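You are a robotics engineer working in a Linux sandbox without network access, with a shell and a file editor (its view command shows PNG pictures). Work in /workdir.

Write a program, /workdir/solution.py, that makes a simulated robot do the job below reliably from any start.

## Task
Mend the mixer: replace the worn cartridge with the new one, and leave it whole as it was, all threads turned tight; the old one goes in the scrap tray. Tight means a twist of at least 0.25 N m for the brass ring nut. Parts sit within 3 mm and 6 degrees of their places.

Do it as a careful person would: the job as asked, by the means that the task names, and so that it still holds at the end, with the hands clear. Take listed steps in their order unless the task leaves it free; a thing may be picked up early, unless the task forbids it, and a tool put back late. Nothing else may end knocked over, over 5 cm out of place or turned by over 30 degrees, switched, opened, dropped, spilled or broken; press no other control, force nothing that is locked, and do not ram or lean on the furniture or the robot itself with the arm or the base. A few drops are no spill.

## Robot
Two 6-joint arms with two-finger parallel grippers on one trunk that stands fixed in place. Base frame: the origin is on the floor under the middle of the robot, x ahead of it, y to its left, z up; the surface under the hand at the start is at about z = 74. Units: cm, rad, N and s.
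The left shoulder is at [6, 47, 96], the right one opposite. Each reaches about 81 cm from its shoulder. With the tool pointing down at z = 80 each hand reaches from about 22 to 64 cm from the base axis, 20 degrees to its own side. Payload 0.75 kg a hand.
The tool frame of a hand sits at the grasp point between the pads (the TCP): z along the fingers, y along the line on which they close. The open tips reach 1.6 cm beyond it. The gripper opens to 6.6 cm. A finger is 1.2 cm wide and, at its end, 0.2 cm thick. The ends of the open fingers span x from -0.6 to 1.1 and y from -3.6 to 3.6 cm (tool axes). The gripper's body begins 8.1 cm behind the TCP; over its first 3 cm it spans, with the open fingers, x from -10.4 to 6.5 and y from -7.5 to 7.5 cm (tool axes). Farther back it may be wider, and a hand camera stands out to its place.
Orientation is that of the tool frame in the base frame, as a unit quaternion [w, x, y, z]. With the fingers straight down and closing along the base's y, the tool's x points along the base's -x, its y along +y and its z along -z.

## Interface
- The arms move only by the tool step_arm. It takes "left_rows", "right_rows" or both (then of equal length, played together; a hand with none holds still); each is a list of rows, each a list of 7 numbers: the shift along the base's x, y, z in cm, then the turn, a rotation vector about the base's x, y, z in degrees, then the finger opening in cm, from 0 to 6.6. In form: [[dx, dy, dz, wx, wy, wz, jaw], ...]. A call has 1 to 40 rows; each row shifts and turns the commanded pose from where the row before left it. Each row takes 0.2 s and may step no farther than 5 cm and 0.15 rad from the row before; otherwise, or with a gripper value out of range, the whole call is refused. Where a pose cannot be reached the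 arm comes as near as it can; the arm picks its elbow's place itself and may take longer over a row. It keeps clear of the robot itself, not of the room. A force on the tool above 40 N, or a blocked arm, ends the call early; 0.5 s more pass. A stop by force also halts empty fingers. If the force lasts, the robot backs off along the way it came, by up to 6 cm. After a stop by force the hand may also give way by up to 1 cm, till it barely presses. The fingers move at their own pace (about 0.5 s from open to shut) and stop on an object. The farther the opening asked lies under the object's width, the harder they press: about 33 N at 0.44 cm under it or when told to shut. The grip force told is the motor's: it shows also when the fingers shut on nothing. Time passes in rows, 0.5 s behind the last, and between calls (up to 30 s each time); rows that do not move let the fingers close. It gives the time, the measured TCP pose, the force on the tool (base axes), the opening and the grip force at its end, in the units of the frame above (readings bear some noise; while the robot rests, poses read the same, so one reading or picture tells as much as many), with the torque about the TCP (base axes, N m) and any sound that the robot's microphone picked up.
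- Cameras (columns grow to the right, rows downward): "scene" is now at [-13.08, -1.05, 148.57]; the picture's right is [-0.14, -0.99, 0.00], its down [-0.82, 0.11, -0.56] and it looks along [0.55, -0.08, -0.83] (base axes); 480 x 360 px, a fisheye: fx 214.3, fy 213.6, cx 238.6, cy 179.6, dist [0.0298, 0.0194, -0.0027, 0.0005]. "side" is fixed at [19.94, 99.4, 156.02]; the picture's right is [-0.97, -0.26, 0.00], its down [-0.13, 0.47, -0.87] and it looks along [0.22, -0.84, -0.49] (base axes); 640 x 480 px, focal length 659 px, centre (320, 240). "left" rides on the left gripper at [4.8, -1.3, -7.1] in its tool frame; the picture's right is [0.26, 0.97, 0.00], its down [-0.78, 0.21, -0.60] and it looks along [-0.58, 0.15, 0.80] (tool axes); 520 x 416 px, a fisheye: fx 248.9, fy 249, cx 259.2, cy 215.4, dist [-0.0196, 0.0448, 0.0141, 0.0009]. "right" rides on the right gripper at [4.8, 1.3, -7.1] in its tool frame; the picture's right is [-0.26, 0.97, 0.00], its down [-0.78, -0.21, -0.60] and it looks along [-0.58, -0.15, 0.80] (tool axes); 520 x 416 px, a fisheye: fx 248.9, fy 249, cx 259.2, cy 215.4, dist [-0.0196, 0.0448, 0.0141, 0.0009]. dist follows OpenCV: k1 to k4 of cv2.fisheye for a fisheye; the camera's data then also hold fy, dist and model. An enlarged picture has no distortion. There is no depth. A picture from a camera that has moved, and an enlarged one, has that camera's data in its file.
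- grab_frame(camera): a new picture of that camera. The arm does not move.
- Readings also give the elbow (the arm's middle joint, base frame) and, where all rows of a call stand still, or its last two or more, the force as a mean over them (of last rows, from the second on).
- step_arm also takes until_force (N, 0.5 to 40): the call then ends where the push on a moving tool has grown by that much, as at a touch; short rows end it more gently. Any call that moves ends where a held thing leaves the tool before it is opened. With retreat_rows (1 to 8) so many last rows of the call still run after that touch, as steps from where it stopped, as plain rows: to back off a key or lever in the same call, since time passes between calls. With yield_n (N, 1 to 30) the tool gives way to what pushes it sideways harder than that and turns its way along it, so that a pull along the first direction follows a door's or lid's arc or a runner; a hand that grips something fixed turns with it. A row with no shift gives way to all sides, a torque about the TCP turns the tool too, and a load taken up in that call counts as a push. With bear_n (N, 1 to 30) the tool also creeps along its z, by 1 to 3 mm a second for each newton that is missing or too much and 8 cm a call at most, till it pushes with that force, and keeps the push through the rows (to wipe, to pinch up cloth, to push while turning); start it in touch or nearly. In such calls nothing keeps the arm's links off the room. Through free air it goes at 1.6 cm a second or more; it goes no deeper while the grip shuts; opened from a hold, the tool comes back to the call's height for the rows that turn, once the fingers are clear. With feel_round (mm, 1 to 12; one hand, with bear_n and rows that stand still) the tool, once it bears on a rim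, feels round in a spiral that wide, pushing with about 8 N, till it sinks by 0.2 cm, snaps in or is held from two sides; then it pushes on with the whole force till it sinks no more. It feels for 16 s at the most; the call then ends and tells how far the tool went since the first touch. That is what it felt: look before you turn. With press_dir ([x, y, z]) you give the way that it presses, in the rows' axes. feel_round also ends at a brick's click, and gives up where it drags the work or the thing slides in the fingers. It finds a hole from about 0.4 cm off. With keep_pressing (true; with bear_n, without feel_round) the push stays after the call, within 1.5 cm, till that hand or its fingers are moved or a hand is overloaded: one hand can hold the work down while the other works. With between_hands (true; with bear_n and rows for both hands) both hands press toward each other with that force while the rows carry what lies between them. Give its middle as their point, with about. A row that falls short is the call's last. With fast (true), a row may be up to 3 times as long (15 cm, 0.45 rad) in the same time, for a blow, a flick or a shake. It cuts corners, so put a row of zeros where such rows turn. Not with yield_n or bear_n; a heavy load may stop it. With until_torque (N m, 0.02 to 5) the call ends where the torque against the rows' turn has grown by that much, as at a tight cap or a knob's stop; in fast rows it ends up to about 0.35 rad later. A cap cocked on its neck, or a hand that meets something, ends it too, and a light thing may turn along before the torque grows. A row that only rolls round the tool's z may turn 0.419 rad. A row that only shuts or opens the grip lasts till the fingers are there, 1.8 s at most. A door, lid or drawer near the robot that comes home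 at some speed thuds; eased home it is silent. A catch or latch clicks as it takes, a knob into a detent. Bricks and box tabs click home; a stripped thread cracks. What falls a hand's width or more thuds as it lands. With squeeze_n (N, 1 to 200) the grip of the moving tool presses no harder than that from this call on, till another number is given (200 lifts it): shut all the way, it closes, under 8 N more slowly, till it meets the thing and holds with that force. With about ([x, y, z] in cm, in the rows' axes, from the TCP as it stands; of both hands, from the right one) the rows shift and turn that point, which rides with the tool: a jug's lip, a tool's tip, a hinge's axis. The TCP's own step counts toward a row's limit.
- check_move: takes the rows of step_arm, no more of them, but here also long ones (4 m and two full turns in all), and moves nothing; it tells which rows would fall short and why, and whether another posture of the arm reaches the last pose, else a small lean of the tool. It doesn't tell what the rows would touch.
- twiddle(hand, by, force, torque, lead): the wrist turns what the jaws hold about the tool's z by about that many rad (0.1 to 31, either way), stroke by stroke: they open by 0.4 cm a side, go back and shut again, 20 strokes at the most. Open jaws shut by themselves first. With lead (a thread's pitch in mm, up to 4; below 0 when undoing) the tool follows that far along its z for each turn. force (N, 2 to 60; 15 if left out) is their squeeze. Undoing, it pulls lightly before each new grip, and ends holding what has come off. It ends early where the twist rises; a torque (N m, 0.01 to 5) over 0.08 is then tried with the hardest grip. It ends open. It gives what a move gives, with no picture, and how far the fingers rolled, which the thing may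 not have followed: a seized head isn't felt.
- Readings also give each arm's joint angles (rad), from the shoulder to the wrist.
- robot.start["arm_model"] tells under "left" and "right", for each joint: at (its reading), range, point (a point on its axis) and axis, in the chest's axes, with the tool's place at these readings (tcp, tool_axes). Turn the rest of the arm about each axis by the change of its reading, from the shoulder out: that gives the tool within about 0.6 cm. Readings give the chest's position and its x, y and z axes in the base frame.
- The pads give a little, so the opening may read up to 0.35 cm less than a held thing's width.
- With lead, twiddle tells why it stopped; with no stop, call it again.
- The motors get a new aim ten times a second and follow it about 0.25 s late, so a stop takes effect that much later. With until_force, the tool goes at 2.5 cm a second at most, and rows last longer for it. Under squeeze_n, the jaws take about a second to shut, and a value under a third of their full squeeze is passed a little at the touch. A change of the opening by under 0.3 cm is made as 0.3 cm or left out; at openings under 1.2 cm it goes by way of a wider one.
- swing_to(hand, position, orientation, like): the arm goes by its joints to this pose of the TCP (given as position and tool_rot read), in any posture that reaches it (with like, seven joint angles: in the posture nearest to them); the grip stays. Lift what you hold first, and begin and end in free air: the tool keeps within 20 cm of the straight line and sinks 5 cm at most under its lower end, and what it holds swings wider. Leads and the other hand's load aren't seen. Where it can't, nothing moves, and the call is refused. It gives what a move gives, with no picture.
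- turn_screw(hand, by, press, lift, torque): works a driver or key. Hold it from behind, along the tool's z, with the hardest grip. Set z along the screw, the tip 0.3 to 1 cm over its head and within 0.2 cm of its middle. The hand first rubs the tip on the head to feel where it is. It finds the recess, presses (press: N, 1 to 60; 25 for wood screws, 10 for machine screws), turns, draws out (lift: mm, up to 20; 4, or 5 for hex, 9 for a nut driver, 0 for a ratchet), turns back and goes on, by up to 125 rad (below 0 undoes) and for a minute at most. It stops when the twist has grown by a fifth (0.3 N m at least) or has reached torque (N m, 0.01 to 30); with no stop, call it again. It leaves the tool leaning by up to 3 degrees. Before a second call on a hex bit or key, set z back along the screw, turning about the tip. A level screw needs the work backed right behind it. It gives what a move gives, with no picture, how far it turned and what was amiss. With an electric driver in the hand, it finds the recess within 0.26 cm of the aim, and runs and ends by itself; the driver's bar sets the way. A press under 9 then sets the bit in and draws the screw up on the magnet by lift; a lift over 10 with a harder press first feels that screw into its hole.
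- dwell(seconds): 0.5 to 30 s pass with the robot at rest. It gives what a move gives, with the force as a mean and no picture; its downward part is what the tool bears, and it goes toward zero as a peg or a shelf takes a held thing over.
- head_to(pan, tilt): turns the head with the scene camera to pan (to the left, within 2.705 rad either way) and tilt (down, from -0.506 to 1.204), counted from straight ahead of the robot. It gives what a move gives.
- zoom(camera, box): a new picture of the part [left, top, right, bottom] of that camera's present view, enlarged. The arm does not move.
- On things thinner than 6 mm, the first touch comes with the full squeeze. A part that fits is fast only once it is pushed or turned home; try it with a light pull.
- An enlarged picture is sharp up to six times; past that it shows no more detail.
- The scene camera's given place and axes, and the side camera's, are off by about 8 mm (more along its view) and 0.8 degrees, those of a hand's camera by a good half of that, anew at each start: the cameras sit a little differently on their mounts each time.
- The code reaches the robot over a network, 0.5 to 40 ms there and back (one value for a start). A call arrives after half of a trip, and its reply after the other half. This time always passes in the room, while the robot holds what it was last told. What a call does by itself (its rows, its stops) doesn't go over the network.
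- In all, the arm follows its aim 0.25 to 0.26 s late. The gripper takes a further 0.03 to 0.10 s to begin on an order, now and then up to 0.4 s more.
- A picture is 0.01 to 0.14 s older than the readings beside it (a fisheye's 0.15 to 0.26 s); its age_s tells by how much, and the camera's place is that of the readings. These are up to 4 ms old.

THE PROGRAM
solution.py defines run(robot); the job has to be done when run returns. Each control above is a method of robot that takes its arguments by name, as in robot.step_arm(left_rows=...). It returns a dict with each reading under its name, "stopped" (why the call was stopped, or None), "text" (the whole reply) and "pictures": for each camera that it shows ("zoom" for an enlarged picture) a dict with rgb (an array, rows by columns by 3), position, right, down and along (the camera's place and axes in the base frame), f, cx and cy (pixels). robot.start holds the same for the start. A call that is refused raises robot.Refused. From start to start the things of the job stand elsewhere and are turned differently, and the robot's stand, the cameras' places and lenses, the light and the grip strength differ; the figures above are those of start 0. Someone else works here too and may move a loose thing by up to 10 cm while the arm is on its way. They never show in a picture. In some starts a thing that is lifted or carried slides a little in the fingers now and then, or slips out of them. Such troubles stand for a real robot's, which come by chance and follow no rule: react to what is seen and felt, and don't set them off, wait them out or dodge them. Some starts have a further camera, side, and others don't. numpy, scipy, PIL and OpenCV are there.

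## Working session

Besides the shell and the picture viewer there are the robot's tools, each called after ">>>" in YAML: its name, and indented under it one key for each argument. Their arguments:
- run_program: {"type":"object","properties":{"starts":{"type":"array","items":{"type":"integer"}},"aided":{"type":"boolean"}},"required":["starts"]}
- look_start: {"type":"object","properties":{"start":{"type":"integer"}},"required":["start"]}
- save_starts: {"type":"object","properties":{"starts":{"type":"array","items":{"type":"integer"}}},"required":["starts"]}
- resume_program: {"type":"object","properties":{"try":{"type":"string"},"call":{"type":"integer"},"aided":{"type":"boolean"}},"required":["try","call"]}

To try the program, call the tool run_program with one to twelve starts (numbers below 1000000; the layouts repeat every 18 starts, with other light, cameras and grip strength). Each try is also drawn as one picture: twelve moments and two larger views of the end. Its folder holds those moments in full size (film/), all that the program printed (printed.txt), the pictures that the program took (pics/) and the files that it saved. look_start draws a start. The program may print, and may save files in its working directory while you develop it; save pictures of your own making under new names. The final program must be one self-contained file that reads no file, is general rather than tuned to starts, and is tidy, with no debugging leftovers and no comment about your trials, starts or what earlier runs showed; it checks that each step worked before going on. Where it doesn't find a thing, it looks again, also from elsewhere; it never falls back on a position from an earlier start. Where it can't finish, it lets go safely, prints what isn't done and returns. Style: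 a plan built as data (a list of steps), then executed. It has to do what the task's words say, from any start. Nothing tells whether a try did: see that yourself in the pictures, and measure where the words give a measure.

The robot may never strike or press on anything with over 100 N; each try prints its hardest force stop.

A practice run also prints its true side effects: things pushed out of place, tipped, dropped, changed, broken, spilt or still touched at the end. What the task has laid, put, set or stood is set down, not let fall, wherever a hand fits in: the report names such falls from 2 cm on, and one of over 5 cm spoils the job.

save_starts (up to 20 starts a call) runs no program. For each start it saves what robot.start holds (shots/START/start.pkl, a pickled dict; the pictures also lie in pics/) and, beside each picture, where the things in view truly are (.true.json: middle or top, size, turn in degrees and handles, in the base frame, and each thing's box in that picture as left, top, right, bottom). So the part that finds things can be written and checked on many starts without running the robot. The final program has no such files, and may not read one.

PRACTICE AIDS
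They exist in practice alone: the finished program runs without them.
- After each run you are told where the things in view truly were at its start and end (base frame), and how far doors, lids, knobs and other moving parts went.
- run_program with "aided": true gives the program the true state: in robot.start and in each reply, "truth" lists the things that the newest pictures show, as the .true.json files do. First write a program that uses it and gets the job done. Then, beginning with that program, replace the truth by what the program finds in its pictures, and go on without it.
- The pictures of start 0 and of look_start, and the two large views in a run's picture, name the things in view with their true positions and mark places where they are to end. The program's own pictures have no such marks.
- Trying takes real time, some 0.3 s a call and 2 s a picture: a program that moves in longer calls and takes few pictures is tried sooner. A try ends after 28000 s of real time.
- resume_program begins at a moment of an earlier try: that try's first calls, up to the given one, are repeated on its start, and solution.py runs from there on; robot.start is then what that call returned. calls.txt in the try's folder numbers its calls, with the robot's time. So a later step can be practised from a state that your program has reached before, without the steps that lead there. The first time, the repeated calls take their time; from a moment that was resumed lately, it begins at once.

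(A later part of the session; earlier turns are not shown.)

View /tmp/m314.png

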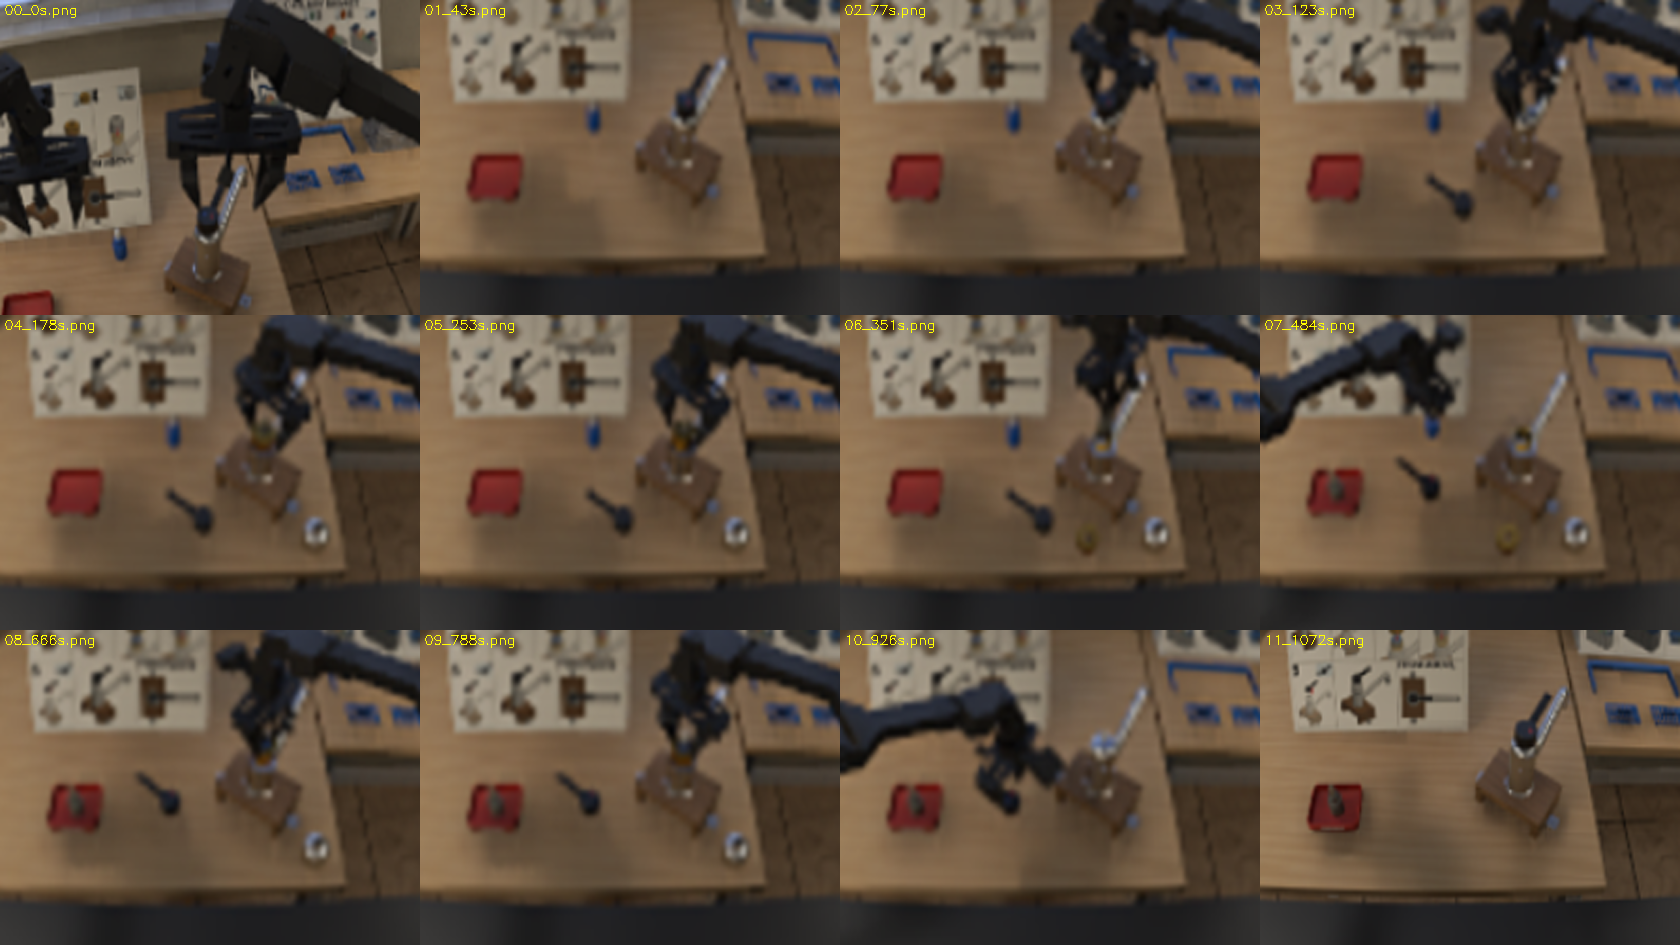

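```bash
cd /workdir && sed -n 1985,2020p solution.py; awk '$2>=351 && $2<=486' runs/061_start314/calls.txt | grep -E "grab|zoom|swing|head" | tr '\n' ';' | cut -c1-2500; echo; ls runs/061_start314/pics | grep png | wc -l; ls runs/061_start314/pics | grep png | tr '\n' ' ' | cut -c1-3500
```

```text
        arm, start = self.main, self.main.pose
        self.rise(arm, 0.8)
        risen = arm.over(start)
        arm.go(start)
        return risen > 0.35

    def screw_home(self):
        arm, seated = self.main, self.bench.seated
        self.reach_for(arm, NUT)
        for stroke in range(12):
            self.grip_nut(STROKE)
            push = 0.8 if stroke < 2 else 0.0
            arm.lower(push)
            if arm.roll(-2 * STROKE, 6, until_torque=0.3)["stopped"]:
                if self.tighten():
                    seated[NUT] = NUT.home
                    return self.leave_nut()
            else:
                arm.lower(-push)
                seated[NUT] = max(seated[NUT] - PITCH * 2 * STROKE / 360, NUT.home)
        raise Trouble("the ring nut does not come tight")

    def tighten(self):
        arm = self.main
        for _ in range(20):
            arm.roll(-1.5)
            if arm.twist > TIGHT:
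                return True
        return False

    # -- fitting

    def enter(self, part):
        """Lead the held part onto the mixer till it has passed where they meet. Gives the tool's pose for home."""
        arm = self.main
        yaws = range(0, 360, part.period or 10)
203 363.2 s grab_frame;204 364.2 s zoom;218 382.0 s grab_frame;219 383.6 s zoom;224 401.9 s grab_frame;225 403.7 s zoom;233 416.1 s grab_frame;234 417.9 s zoom;242 427.2 s grab_frame;243 428.2 s zoom;247 434.1 s grab_frame;248 434.8 s zoom;252 438.1 s grab_frame;253 438.9 s zoom;265 458.1 s grab_frame;266 459.2 s zoom;275 476.6 s grab_frame;276 478.0 s zoom;

134
000_left.png 000_right.png 000_scene.png 000_side.png 006_scene.png 007_zoom.png 008_zoom.png 009_zoom.png 010_zoom.png 011_zoom.png 012_zoom.png 013_zoom.png 018_left.png 022_left.png 028_left.png 035_right.png 039_right.png 043_right.png 047_right.png 053_right.png 063_right.png 064_zoom.png 077_right.png 078_zoom.png 084_right.png 093_right.png 100_right.png 101_zoom.png 114_right.png 115_zoom.png 120_right.png 127_right.png 184_right.png 185_zoom.png 194_right.png 195_zoom.png 203_right.png 204_zoom.png 217_right.png 218_zoom.png 223_right.png 230_right.png 238_right.png 239_zoom.png 254_right.png 255_zoom.png 261_left.png 262_zoom.png 271_left.png 272_zoom.png 280_left.png 281_zoom.png 285_left.png 286_zoom.png 291_left.png 292_zoom.png 304_left.png 305_zoom.png 315_left.png 316_zoom.png 325_left.png 326_zoom.png 332_left.png 333_zoom.png 346_left.png 347_zoom.png 351_right.png 352_zoom.png 359_right.png 360_zoom.png 368_right.png 369_zoom.png 372_right.png 373_zoom.png 383_right.png 384_zoom.png 390_right.png 391_zoom.png 407_right.png 408_zoom.png 413_right.png 414_zoom.png 422_right.png 423_zoom.png 432_right.png 433_zoom.png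 436_right.png 437_zoom.png 447_right.png 448_zoom.png 461_right.png 462_zoom.png 469_right.png 470_zoom.png 537_right.png 538_zoom.png 542_right.png 543_zoom.png 553_right.png 554_zoom.png 561_right.png 562_zoom.png 566_right.png 567_zoom.png 573_right.png 574_zoom.png 589_right.png 607_right.png 608_zoom.png 612_right.png 613_zoom.png 620_left.png 621_zoom.png 628_left.png 629_zoom.png 637_left.png 638_zoom.png 641_left.png 642_zoom.png 654_left.png 655_zoom.png 661_right.png 662_zoom.png 671_right.png 672_zoom.png 680_right.png 681_zoom.png 684_right.png 685_zoom.png 695_right.png 696_zoom.png 708_right.png 724_right.png 725_zoom.png 
```

```bash
cd /workdir && python3 - <<'E'
import cv2,numpy as np
names='203_right 217_right 223_right 230_right 238_right 254_right 261_left 271_left 280_left 285_left 291_left 304_left 315_left 325_left 332_left 346_left'.split()
ims=[]
for n in names:
    im=cv2.resize(cv2.imread(f'runs/061_start314/pics/{n}.png'),(416,333),interpolation=cv2.INTER_AREA)
    cv2.putText(im,n,(4,16),0,.55,(0,255,255),1); ims.append(im)
cv2.imwrite('/tmp/p314.png',np.vstack([np.hstack(ims[i:i+4]) for i in range(0,16,4)]))
E
```

```text
(no output)
```

View /tmp/p314.png

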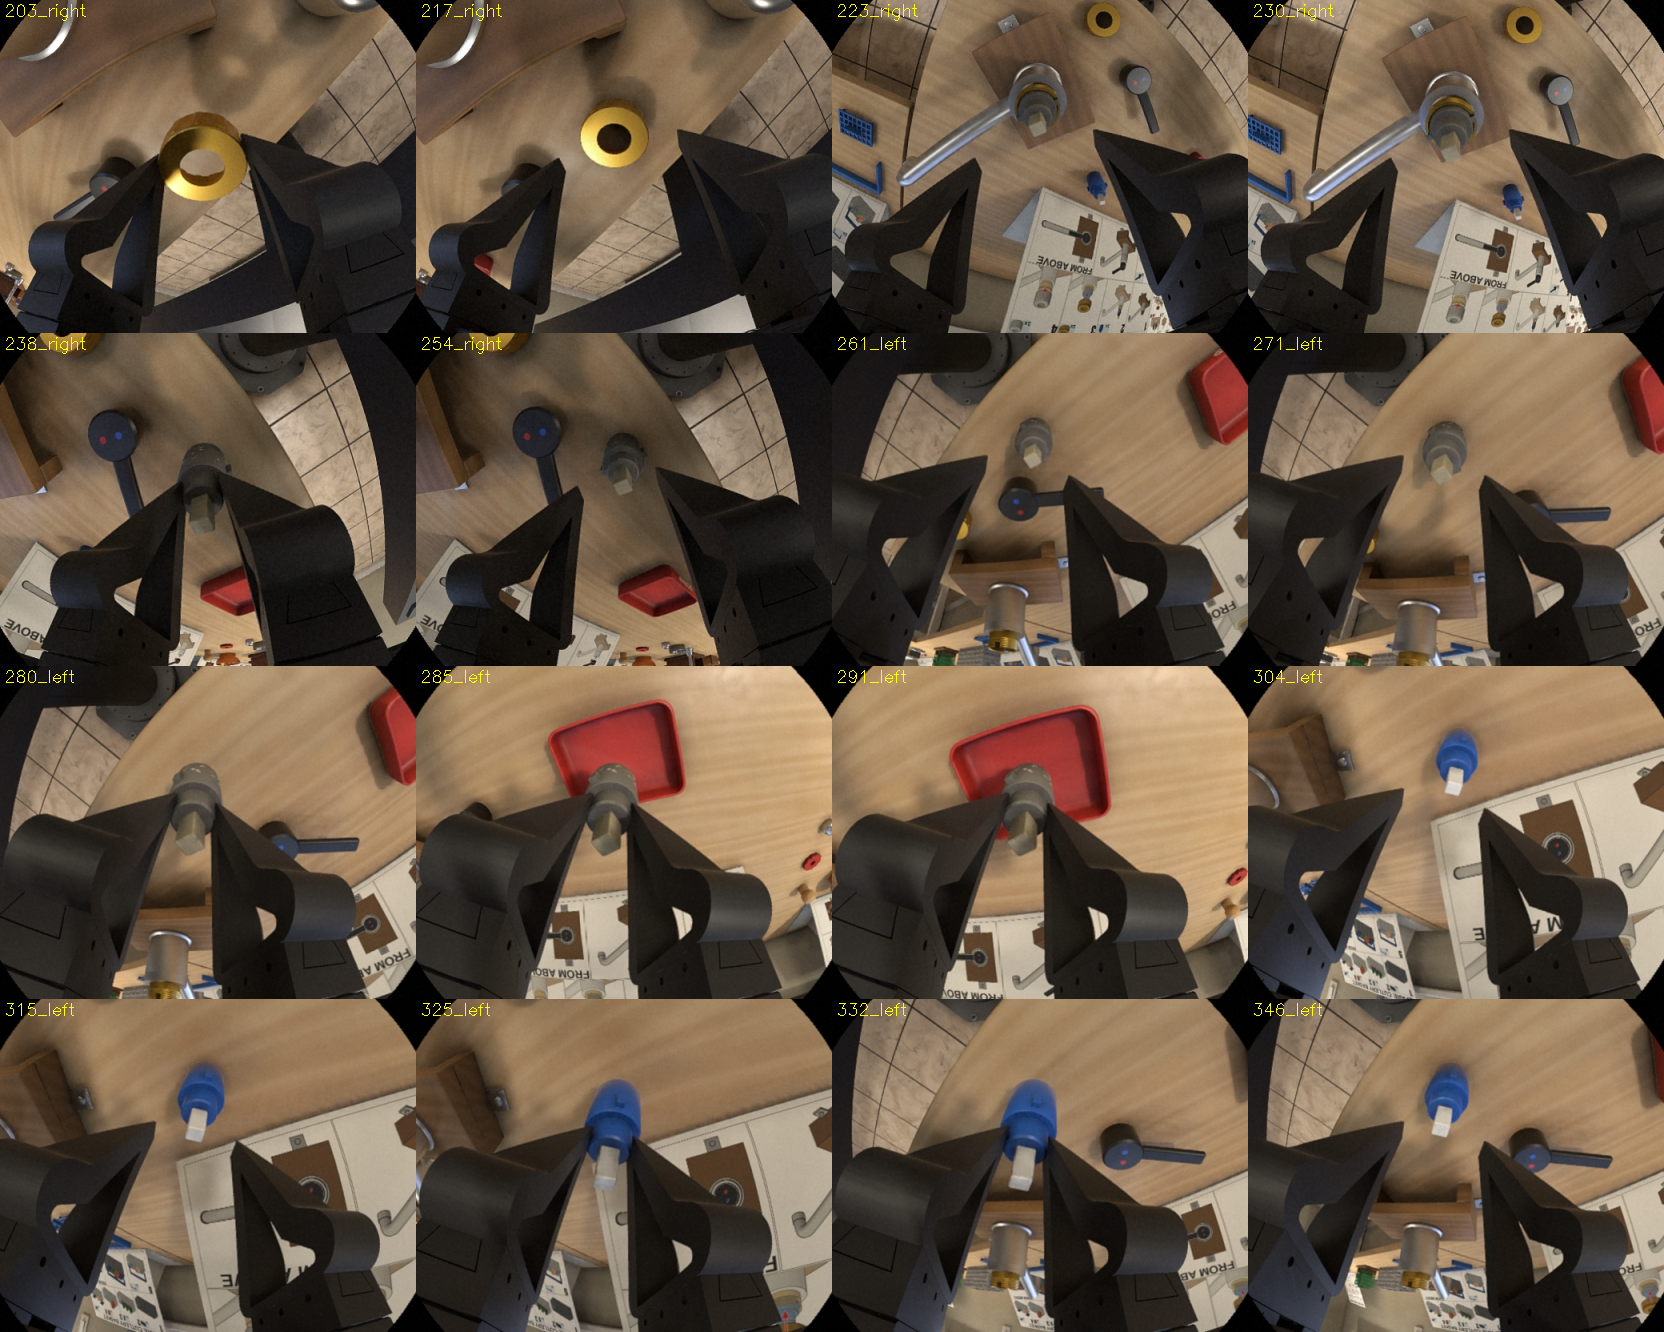

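>>> run_program:
  starts: [324,325,326,327,328,329]
  aided: false

```text
start 324: the program ran to its end; ended at 584 s after 268 calls; force stops 0; side effects: mixer lever on the floor; picture: runs/062_start324/film.png
truly, at the start (base frame, cm): new cartridge middle [54.9, -2.7, 77.4], turned 103.0 degrees; dome cover middle [42.0, -17.0, 87.2], turned -125.0 degrees; mixer lever middle [44.6, -18.8, 91.4], turned -125.0 degrees; scrap tray top [35.1, -5.5, 74.4], turned -173.0 degrees; scrap tray middle [35.1, -5.5, 75.2], turned -173.0 degrees
truly, at the end (base frame, cm): new cartridge middle [54.9, -2.7, 77.4], turned 103.0 degrees; dome cover middle [42.0, -17.0, 87.2], turned -125.0 degrees; mixer lever middle [18.3, -33.3, 1.6], turned 97.0 degrees; worn cartridge middle [42.0, -17.0, 87.6], turned -125.0 degrees; scrap tray top [35.1, -5.5, 74.4], turned -173.0 degrees; dome nut middle [56.0, 52.0, 75.0], turned 90.0 degrees
take the lever off: the lever slipped out of the hand
take the lever off: the lever is not seen
take the lever off: the lever is not seen
take the lever off: the lever is not seen
take the lever off: the right hand cannot get at the lever
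take the lever off: the lever is not seen
Not done: take the lever off; take the dome cover off; take the ring nut off; put the worn cartridge in the scrap tray; put the new cartridge in; screw the ring nut on; press the dome cover on; press the lever on

start 325: the program ran to its end; ended at 1069 s after 642 calls; force stops 0; side effects: none; picture: runs/062_start325/film.png
truly, at the start (base frame, cm): new cartridge middle [39.6, 12.3, 77.4], turned 63.0 degrees; dome cover middle [37.0, -7.0, 87.2], turned -125.0 degrees; mixer lever middle [39.6, -8.8, 91.4], turned -125.0 degrees; scrap tray top [44.2, 25.9, 74.4], turned -67.0 degrees; scrap tray middle [44.2, 25.9, 75.2], turned -67.0 degrees; basket divider middle [63.5, -91.5, 80.8], turned -90.0 degrees
truly, at the end (base frame, cm): new cartridge middle [37.0, -7.0, 87.6], turned 54.0 degrees; brass ring nut middle [37.0, -7.0, 87.2], turned 42.0 degrees; dome cover middle [37.0, -7.0, 87.2], turned -126.0 degrees; mixer lever middle [39.6, -8.9, 91.4], turned -126.0 degrees; worn cartridge middle [43.9, 26.0, 77.8], turned -30.0 degrees; scrap tray top [44.2, 25.9, 74.4], turned -67.0 degrees; scrap tray middle [44.2, 25.9, 75.2], turned -67.0 degrees; dome nut middle [51.0, 62.0, 75.0], turned 90.0 degrees; fork grid middle [58.5, -35.5, 75.3], turned 0.0 degrees; fork grid middle [58.5, -48.0, 75.3], turned 0.0 degrees
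The mixer is mended.

start 326: the program ran to its end; ended at 992 s after 634 calls; force stops 0; side effects: none; picture: runs/062_start326/film.png
truly, at the start (base frame, cm): new cartridge middle [37.5, 15.6, 77.4], turned 39.0 degrees; dome cover middle [42.0, -7.0, 87.2], turned -125.0 degrees; mixer lever middle [44.6, -8.8, 91.4], turned -125.0 degrees; scrap tray top [51.9, 14.5, 74.4], turned 75.0 degrees; scrap tray middle [51.9, 14.5, 75.2], turned 75.0 degrees
truly, at the end (base frame, cm): new cartridge middle [42.0, -7.0, 87.6], turned 55.0 degrees; brass ring nut middle [42.0, -7.0, 87.2], turned -27.0 degrees; dome cover middle [42.0, -7.0, 87.2], turned -120.0 degrees; mixer lever middle [44.6, -8.9, 91.4], turned -125.0 degrees; worn cartridge middle [52.5, 14.5, 77.8], turned -45.0 degrees; scrap tray top [51.9, 14.5, 74.4], turned 75.0 degrees
The mixer is mended.

start 327: the program ran to its end; ended at 1097 s after 686 calls; force stops 0; side effects: none; picture: runs/062_start327/film.png
truly, at the start (base frame, cm): new cartridge middle [39.1, 6.5, 77.4], turned -81.0 degrees; dome cover middle [47.0, -12.0, 87.2], turned -125.0 degrees; mixer lever middle [49.6, -13.8, 91.4], turned -125.0 degrees; scrap tray top [55.6, 17.9, 74.4], turned 94.0 degrees; scrap tray middle [55.6, 17.9, 75.2], turned 94.0 degrees
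truly, at the end (base frame, cm): new cartridge middle [47.0, -12.0, 87.6], turned -125.0 degrees; brass ring nut middle [47.0, -12.0, 87.2], turned -35.0 degrees; dome cover middle [47.0, -12.0, 87.2], turned -125.0 degrees; mixer lever middle [49.6, -13.9, 91.4], turned -126.0 degrees; worn cartridge middle [55.6, 17.9, 77.8], turned -69.0 degrees; scrap tray top [55.6, 17.9, 74.4], turned 94.0 degrees
The mixer is mended.

start 328: the program ran to its end; ended at 1078 s after 660 calls; force stops 0; side effects: none; picture: runs/062_start328/film.png
truly, at the start (base frame, cm): new cartridge middle [33.8, 0.0, 77.4], turned -139.0 degrees; dome cover middle [42.0, -12.0, 87.2], turned -125.0 degrees; mixer lever middle [44.6, -13.8, 91.4], turned -125.0 degrees; scrap tray top [48.1, 7.8, 74.4], turned -122.0 degrees; scrap tray middle [48.1, 7.8, 75.2], turned -122.0 degrees
truly, at the end (base frame, cm): new cartridge middle [42.0, -12.0, 87.6], turned -125.0 degrees; brass ring nut middle [42.0, -12.0, 87.2], turned -141.0 degrees; dome cover middle [42.0, -12.0, 87.2], turned -126.0 degrees; mixer lever middle [44.6, -13.9, 91.4], turned -126.0 degrees; worn cartridge middle [47.8, 7.7, 77.8], turned -30.0 degrees; scrap tray top [48.1, 7.8, 74.4], turned -122.0 degrees
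The mixer is mended.

start 329: the program ran to its end; ended at 924 s after 616 calls; force stops 0; side effects: none; picture: runs/062_start329/film.png
truly, at the start (base frame, cm): new cartridge middle [32.0, 11.2, 77.4], turned -74.0 degrees; dome cover middle [37.0, -7.0, 87.2], turned -125.0 degrees; mixer lever middle [39.6, -8.8, 91.4], turned -125.0 degrees; scrap tray top [45.5, 16.5, 74.4], turned 46.0 degrees; scrap tray middle [45.5, 16.5, 75.2], turned 46.0 degrees
truly, at the end (base frame, cm): new cartridge middle [37.0, -7.0, 87.6], turned 55.0 degrees; dome cover middle [37.0, -7.0, 87.2], turned -126.0 degrees; mixer lever middle [39.6, -8.8, 91.4], turned -125.0 degrees; worn cartridge middle [46.1, 16.0, 77.8], turned -105.0 degrees; scrap tray top [45.5, 16.4, 74.4], turned 46.0 degrees; fork grid middle [58.5, -48.0, 75.3], turned 0.0 degrees; fork grid middle [58.5, -35.5, 75.3], turned 0.0 degrees
The mixer is mended.
```

```bash
cd /workdir; sed -n 40,110p runs/062_start324/calls.txt | tr '\n' ';'; echo; ls runs/062_start324/pics | grep png | tr '\n' ' '; sed -n '/    def take_off/,/    def scrap/p' solution.py | head -120
```

```text
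40 66.2 s step_arm;41 67.3 s dwell;42 68.4 s dwell;43 68.5 s grab_frame;44 70.5 s step_arm;45 72.2 s step_arm;46 74.9 s step_arm;47 76.9 s step_arm;48 78.3 s step_arm;49 79.8 s step_arm;50 84.5 s step_arm;51 87.1 s dwell;52 87.1 s zoom;53 91.5 s step_arm;54 92.6 s dwell;55 93.7 s dwell;56 93.7 s grab_frame;57 93.8 s zoom;58 101.9 s zoom;59 105.5 s step_arm;60 110.2 s step_arm;61 111.4 s dwell;62 112.5 s dwell;63 112.5 s grab_frame;64 112.9 s zoom;65 118.9 s zoom;66 123.7 s step_arm;67 127.2 s step_arm;68 128.3 s dwell;69 129.4 s dwell;70 129.4 s grab_frame;71 129.5 s zoom;72 137.6 s zoom;73 139.9 s step_arm;74 141.0 s dwell;75 141.0 s grab_frame;76 141.0 s zoom;77 148.9 s zoom;78 150.8 s step_arm;79 151.9 s dwell;80 153.0 s dwell;81 153.0 s grab_frame;82 153.1 s zoom;83 160.9 s zoom;84 162.8 s step_arm;85 163.9 s dwell;86 163.9 s grab_frame;87 164.0 s zoom;88 172.0 s zoom;89 173.1 s step_arm;90 173.8 s step_arm;91 178.6 s step_arm;92 181.1 s dwell;93 181.1 s zoom;94 185.4 s step_arm;95 186.6 s dwell;96 187.7 s dwell;97 188.8 s dwell;98 188.8 s grab_frame;99 188.9 s zoom;100 197.0 s zoom;101 200.7 s step_arm;102 205.4 s step_arm;103 206.5 s dwell;104 207.6 s dwell;105 207.6 s grab_frame;106 208.0 s zoom;107 214.1 s zoom;108 219.0 s step_arm;109 222.5 s step_arm;110 223.6 s dwell;
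000_left.png 000_right.png 000_scene.png 000_side.png 006_scene.png 007_zoom.png 008_zoom.png 009_zoom.png 010_zoom.png 011_zoom.png 012_zoom.png 017_left.png 022_left.png 027_left.png 034_right.png 038_right.png 042_right.png 045_right.png 053_right.png 065_zoom.png 070_left.png 071_zoom.png 072_zoom.png 079_right.png 080_zoom.png 081_zoom.png 088_left.png 089_zoom.png 090_zoom.png 094_left.png 095_zoom.png 096_zoom.png 101_left.png 102_zoom.png 103_zoom.png 107_left.png 108_zoom.png 109_zoom.png 115_zoom.png 121_left.png 122_zoom.png 123_zoom.png 130_right.png 131_zoom.png 132_zoom.png 138_left.png 139_zoom.png 140_zoom.png 145_left.png 146_zoom.png 147_zoom.png 151_left.png 152_zoom.png 153_zoom.png 156_left.png 157_zoom.png 158_zoom.png 164_zoom.png 170_left.png 171_zoom.png 172_zoom.png 178_right.png 179_zoom.png 180_zoom.png 186_left.png 187_zoom.png 188_zoom.png 192_left.png 193_zoom.png 194_zoom.png 199_left.png 200_zoom.png 201_zoom.png 205_left.png 206_zoom.png 207_zoom.png 213_zoom.png 217_left.png 218_zoom.png 219_zoom.png 225_right.png 226_zoom.png 227_zoom.png 234_left.png 235_zoom.png 236_zoom.png 239_left.png 240_zoom.png 241_zoom.png 246_left.png 247_zoom.png 248_zoom.png 251_left.png 252_zoom.png 253_zoom.png 259_zoom.png 264_left.png 265_zoom.png 266_zoom.png 272_right.png 273_zoom.png 274_zoom.png 280_left.png 281_zoom.png 282_zoom.png 286_left.png 287_zoom.png 288_zoom.png 292_left.png 293_zoom.png 294_zoom.png 298_left.png 299_zoom.png 300_zoom.png 304_left.png 305_zoom.png 306_zoom.png     def take_off(self, part):
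        def merit(tilt):
            return self.bench.best_spot(self.main, part, grip_on(part, tilt))[0] - TILT_COST * tilt
        if part in self.bench.seated:
            self.take_out(part, [max(fitting_tilts(part), key=merit)])
        if self.main.has(part):
            self.set_aside(self.main)
        else:
            self.stand_ready(self.main, part, fitting_tilts(part))

    def scrap(self, part):
```

View /workdir/runs/062_start324/film.png

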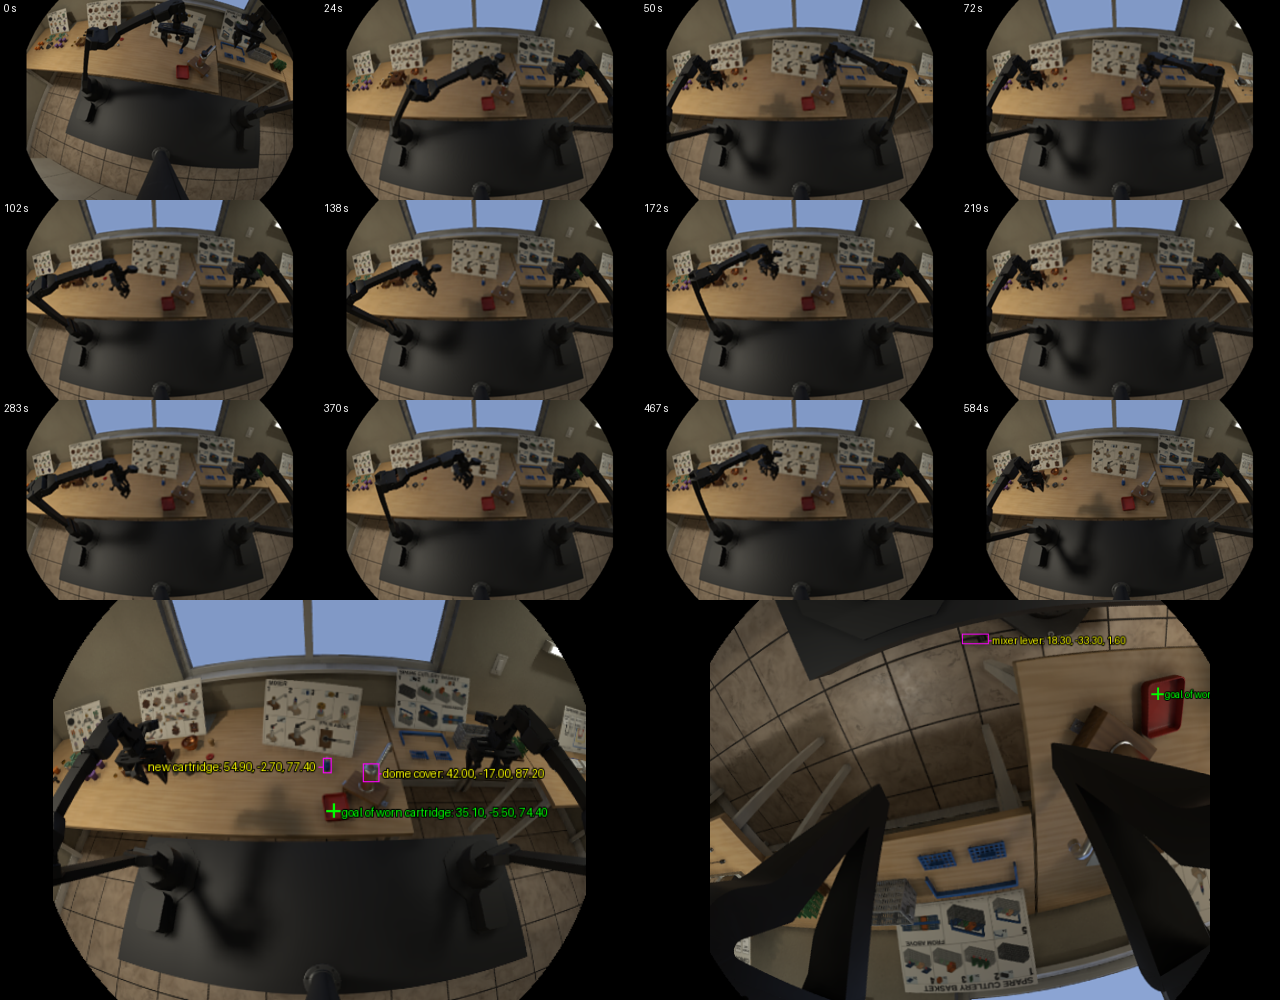

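```bash
cd /workdir && sed -n 1265,1535p solution.py
```

```text
        if not -0.45 < self.gap - width < 0.25:
            raise Trouble("the fingers did not close on the %s" % part.name)


# ---------------------------------------------------------------- the table, and room on it

LIFT = 3.0              # the open hand waits so far over a grip
TILTS = (0, 15, 28)     # a tilted hand reaches farther
TILT_COST = 0.07
TIGHTEST = 0.3          # cm between a hand and the things round it
HANDS_APART = 0.5       # cm between two hands that hold one part
PADS_DOWN = DOWN @ shift(x=-PAD, z=-0.8)      # the tool pointing down, with the middle of its pads at the origin
CELL = 2.0              # cm between the poses of a route
BODY = np.array([[[-2.0, -7.5, -10.0], [2.0, 7.5, -7.3]],           # the hand's rail
                 [[2.0, -2.6, -10.0], [6.5, 2.6, -6.8]],            # its camera
                 [[-4.2, -4.2, -22.0], [4.2, 4.2, -9.0]],           # the wrist
                 [[-11.3, -2.7, -14.3], [-4.2, 2.7, -9.9]]])        # the housing at its back
FINGER = (-0.15, -1.85, -2.8), (0.9, 1.9, 2.8), (0.25, 2.25, 2.6)   # back, front and thickness at 0, 4.8 and 7 cm
CUTS = (0, 0.7, 1.4, 2.1, 3, 4, 5, 9)


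def hand_boxes(jaw, part=None, hold=None):
    """Opposite corners of boxes round the hand and what it holds, in the tool's axes."""
    boxes = list(BODY)
    for near, far in zip(CUTS, CUTS[1:]):
        back, front, thick = (np.interp(far, (0, 4.8, 7), sizes) for sizes in FINGER)
        boxes += [((back, y, TIPS - far), (front, y + thick, TIPS - near)) for y in (jaw / 2, -jaw / 2 - thick)]
    for points in part.skin(0.1) if part else []:
        boxes.append((apply(hold, points).min(0), apply(hold, points).max(0)))
    return np.array(boxes)


def opening(width):
    return min(width + 2.1, OPEN)


def grip_on(part, tilt=0.0):
    """The tool's pose in the axes of the part that it takes."""
    return shift(z=part.grip - 0.8 + 0.006 * tilt) @ pitch(-tilt) @ PADS_DOWN


def grips_on(part, tilt, askew=0):
    """The same from all sides; the lever's only up to so many degrees off its arm."""
    return np.array([spin(yaw) @ grip_on(part, tilt) for yaw in range(0, 360, 15)
                     if part is not LEVER or abs(wrap(yaw, 180)) <= askew])


def gaps(tools, boxes, points):
    """For poses of the tool, the least distance from boxes that ride with it to points; 4 cm at most."""
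    least, middles, halves = [], boxes.mean(1).T[..., None], np.ptp(boxes, axis=1).T[..., None] / 2
    low, high = boxes.min((0, 1))[:, None] - 4, boxes.max((0, 1))[:, None] + 4
    for tool in tools:
        local = tool[:3, :3].T @ (points - tool[:3, 3]).T
        local = local.compress(((local > low) & (local < high)).all(0), 1)
        outside = np.maximum(abs(local[:, None] - middles) - halves, 0)
        least.append((outside * outside).sum(0).min(initial=16))
    return np.sqrt(least)


def second_grip(part, first, width, tilt):
    """The grip on a part that keeps farthest from a hand that holds it with the first one, and how far."""
    steps = np.stack(np.meshgrid(*[np.linspace(0, 1, 5)] * 3), -1).reshape(-1, 3)
    hand = apply(first, np.vstack([low + steps * (high - low) for low, high in hand_boxes(width)]))
    grips = grips_on(part, tilt, 45)
    room = np.min([gaps(grips, hand_boxes(jaw), hand) for jaw in (part.width, opening(part.width))], axis=0)
    return grips[room.argmax()], room.max()


@lru_cache(None)
def pinches_on(part):
    """The tool's poses in the axes of a fallen part that it may pick up, each with the part's width there.

    They take it from its top, or so that the other hand can take it from there, or the lever from behind its hub.
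    """
    ways = [(grip, part.width) for tilt in range(-40, 41, 10) for grip in grips_on(part, tilt, 30)]
    for tilt, yaw in product(range(50, 110, 10) if part is LEVER else (), (0, 180)):
        ways.append((shift(*HUB) @ pitch(-tilt) @ spin(yaw) @ PADS_DOWN, part.width))
    alike = ([0], [180]) if part is LEVER else [range(0, 360, 10)]
    for (pads, width), tilt, yaws in product(part.pinches, range(-90, 270, 15), alike):
        tools = [pads @ spin(yaw) @ pitch(-tilt) @ PADS_DOWN for yaw in yaws]
        if tools[0][2, 2] > -0.25 and second_grip(part, tools[0], width, 0)[1] > HANDS_APART:
            ways += [(tool, width) for tool in tools]
    return ways


def poses_at(spots, yaws):
    """Upright poses, by spot and yaw."""
    poses = np.tile([spin(yaw) for yaw in yaws], (len(spots), 1, 1, 1))
    poses[..., :3, 3] = np.array(spots)[:, None]
    return poses


class Bench:
    """Where the things are, and where a hand fits in."""

    def __init__(self, mixer, borders, leaflet):
        self.mixer, self.borders, self.leaflet = mixer, borders, leaflet
        self.seated = {part: part.home for part in (WORN, NUT, DOME, LEVER)}
        self.places, self.last, self.fallen = {}, {}, set()

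    def pose(self, part):
        return self.mixer @ shift(z=self.seated[part]) if part in self.seated else self.places[part]

    def knows(self, part):
        return part in self.seated or part in self.places

    def is_loose(self, part):
        """True if a part is on the mixer, but not home."""
        return self.seated.get(part, 0) > part.home

    def forget(self, part):
        if self.knows(part):
            self.last[part] = self.pose(part)
        self.seated.pop(part, None)
        self.places.pop(part, None)
        self.fallen.discard(part)

    def note_fallen(self, part, pose):
        if part in (NEW, WORN) and self.on_axis(pose):
            self.seated[part] = pose[2, 3] - TABLE
        elif lean(pose) < 8 and pose[2, 3] < TABLE + 1.5 and not self.in_tray(pose):
            self.places[part] = upright((*pose[:2, 3], TABLE), heading(pose))
        else:
            self.places[part] = pose
            self.fallen.add(part)

    def on_axis(self, pose):
        """True if a pose is up on the mixer."""
        at = (inv(self.mixer) @ pose)[:3, 3]
        return norm(at[:2]) < 4 and at[2] > 8

    def in_tray(self, pose):
        return TRAY in self.places and (abs(inv(self.places[TRAY]) @ pose)[:2, 3] < (5.4, 4.4)).all()

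    def things(self, but=None):
        parts = [part for part in (*self.seated, *self.places) if part is not but]
        return [(MIXER, self.mixer)] + [(part, self.pose(part)) for part in parts]

    def hide_others(self, view, part):
        for thing, pose in self.things(part):
            view.hide_part(thing, pose)

    def inland(self, spots):
        """How far points lie from the table's edges and the leaflet."""
        return np.min([-apply(inv(edge), spots)[..., 0] for edge in self.borders] + [self.off_leaflet(spots)], axis=0)

    def off_leaflet(self, points):
        """How far points lie before the leaflet, or well beside it."""
        if self.leaflet is None:
            return np.full(points.shape[:-1], np.inf)
        return (-apply(inv(self.leaflet @ shift(y=-4) @ pitch(LEAFLET_LEAN)), points)[..., :2]).max(-1)

    def obstacles(self, but=None):
        return np.vstack([apply(pose, np.vstack(part.skin(0.1))) for part, pose in self.things(but)])

    def room(self, tools, boxes, points, floor=TABLE):
        """For poses of the tool, the least distance from boxes that ride with it to points, floor or leaflet."""
        corners = np.array([[*corner, 1] for box in boxes for corner in product(*box.T)])
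        corners = corners @ np.reshape(tools, (-1, 4, 4))[:, :3].transpose(0, 2, 1)
        free = np.minimum(corners[..., 2] - floor, self.off_leaflet(corners)).min(1)
        return np.minimum(gaps(tools, boxes, points), free)

    def merits(self, arm, tools, boxes, but, roll=125, slanting=False):
        """How well poses of the tool suit an arm that comes from above, or along its fingers; minus infinity if not."""
        def backed(cm):
            return tools @ shift(z=-cm) if slanting else shift(z=cm) @ tools
        askew, leans, points = abs(arm.askew(tools)), lean(tools @ DOWN), self.obstacles(but)
        spare = np.minimum(arm.spare(tools), arm.spare(backed(LIFT + 2.6)))
        bends = arm.can_bend(tools, roll) & arm.can_bend(backed(7), roll + 5)
        room = np.where((spare > 0) & (leans < 43) & bends, 4.0, 0)
        for cm in (0, 2, 4.5, 7):
            free = room > TIGHTEST
            room[free] = np.minimum(room[free], self.room(backed(cm)[free], boxes, points, 0))
        merit = np.interp(room, (TIGHTEST, 0.9, 2.3), (-4, 1.35, 3.45), left=-np.inf)
        return merit + np.interp(spare, (0, 0.5, 2.5), (-3, 0.2, 1)) - askew * (0.006 + 0.002 * leans)

    def best_grip(self, arm, part, tilts):
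        """The best pose of the tool to take a part in, the part's width there and the fingers' opening; or None."""
        if part in self.fallen:
            return self.best_pinch(arm, part)
        pose, options = self.pose(part), []
        pose = pose if part is LEVER else upright(pose[:3, 3])
        jaw = OPEN if part in self.seated else opening(part.width)
        boxes = BODY if part in self.seated else hand_boxes(jaw)
        for tilt in tilts:
            tools = pose @ grips_on(part, tilt)
            options += zip(self.merits(arm, tools, boxes, part) - TILT_COST * tilt + arm.is_near(tools), tools)
        merit, tool = max(options, key=lambda option: option[0])
        return (tool, part.width, jaw) if merit > -np.inf else None

    def best_pinch(self, arm, part):
        """The same for a fallen part."""
        pose, ways, options = self.pose(part), pinches_on(part), []
        ground = apply(pose, part.skin(0.1)[0])[:, 2].min()
        for width, play in product({width for _, width in ways}, (1.4, 0.8)):
            jaw = OPEN if self.on_axis(pose) else min(width + play, OPEN)
            tools = pose @ np.array([grip for grip, wide in ways if wide == width])
            tips = np.array([[x, y, TIPS, 1] for x in (-0.1, 0.86) for y in (-jaw / 2, jaw / 2)])
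            tools = tools[(tools @ tips.T)[:, 2].min(1) > ground - 0.4]
            boxes = BODY if self.on_axis(pose) else hand_boxes(jaw)
            merit = self.merits(arm, tools, boxes, part, 160, True) + 2 * play
            merit += arm.is_near(tools) + (jaw == arm.jaw) / 2
            merit -= TILT_COST * lean(tools @ DOWN) + 10 * abs(tools[:, 2, 1])
            options += [(one, tool, width, jaw) for one, tool in zip(merit, tools) if one > -np.inf]
        return max(options, key=lambda option: option[0])[1:] if options else None

    def setting_merits(self, arm, part, grip, spots, pull=0.0):
        """The best pose to set a part down in at each spot, and its merit; pull draws it to the arm's own side."""
        poses = poses_at(spots, np.arange(0, 360, 15))
        merit = self.merits(arm, poses @ grip, hand_boxes(opening(part.width), part, inv(grip)), part)
        merit += pull * arm.side * (poses @ np.r_[part.skin()[-1].mean(0), 1])[..., 1]
        return poses[np.arange(len(spots)), merit.argmax(1)], merit.max(1)

    def best_spot(self, arm, part, grip, taker=None, tilts=(0,)):
        """The merit and pose of the best place on the table for a part held with a grip, where the taker can get it."""
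        steps, radius = np.arange(-32, 32.1, 1.2), part.bars[0][2]
        spots = self.mixer[:3, 3] + [[x, y, 0] for x in steps for y in steps if 10 < np.hypot(x, y) < 32]
        inland = self.inland(spots) - radius
        free = norm(spots[:, None, :2] - self.obstacles(part)[:, :2], axis=-1).min(1) - radius
        keep = (inland > 1.4) & (free > 1.2)
        poses, merit = self.setting_merits(arm, part, grip, spots[keep], 0.0 if taker else 0.05)
        merit += (np.interp(inland, (0, 3.5, 8), (0, 2.8, 4)) + 0.5 * np.minimum(free, 3.5))[keep]
        if taker:
            merit += np.max([self.setting_merits(taker, part, grip_on(part, tilt), spots[keep])[1] - TILT_COST * tilt
                             for tilt in tilts], axis=0)
        return merit.max(), poses[merit.argmax()] if np.isfinite(merit).any() else None

    def can_relay(self, arm, part, tilt, taker, tilts):
        return self.best_spot(arm, part, grip_on(part, tilt), taker, tilts)[1] is not None

    def tray_spot(self, arm, grip):
        """A pose in the tray for the worn cartridge, held with a grip; None if there is none."""
        offsets = np.array([[x, y, TRAY_FLOOR] for x in (-2, -1, 0, 1, 2) for y in (-1.2, 0, 1.2)])
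        tray = self.places.pop(TRAY)
        poses, merit = self.setting_merits(arm, WORN, grip, apply(tray, offsets))
        self.places[TRAY] = tray
        merit = merit - 0.4 * norm(offsets[:, :2], axis=1)
        return poses[merit.argmax()] if np.isfinite(merit).any() else None

    def route(self, arm, goal, jaw):
        """Poses to go through to a goal, clear of everything; a held part is carried low."""
        start, boxes = arm.pose, hand_boxes(arm.gap if arm.held else jaw, arm.held, arm.hold)
        swing = arm.askew(goal) + arm.bearing(goal) - arm.askew(start) - arm.bearing(start)
        levels = round((goal - start)[2, 3] / CELL)
        end = shift(z=-levels * CELL) @ goal
        halfway = frame((spin(swing / 2) @ start)[:3, :3], (start + end)[:3, 3] / 2)
        track = [start, *between([start, halfway, end], CELL)]
        final = len(track) - 1, levels
        points = self.obstacles()
        least = min(0.8, self.room([start, goal], boxes, points).min() - 0.2)

        def tool(step, level):
            return goal if (step, level) == final else arm.within_reach(shift(z=level * CELL) @ track[step])

        @lru_cache(None)
        def cost(step, level):
            pose = tool(step, level)
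            room = self.room([pose], boxes, points)[0]
            if room < least or pose[2, 3] > max(114, start[2, 3] + 1):
                return np.inf
            if arm.held:
                return 1 + 0.25 * ((pose @ arm.hold)[2, 3] - TABLE) + 3 * max(2.5 - room, 0) ** 2
            return 1 + max(3.5 - room, 0) ** 2

        way = cheapest_way(cost, (0, 0), final)
        if way is None:
            raise Trouble("the %s arm finds no free way" % arm.name)
        return [tool(*cell) for cell in way[1:]]


# ---------------------------------------------------------------- the job
```

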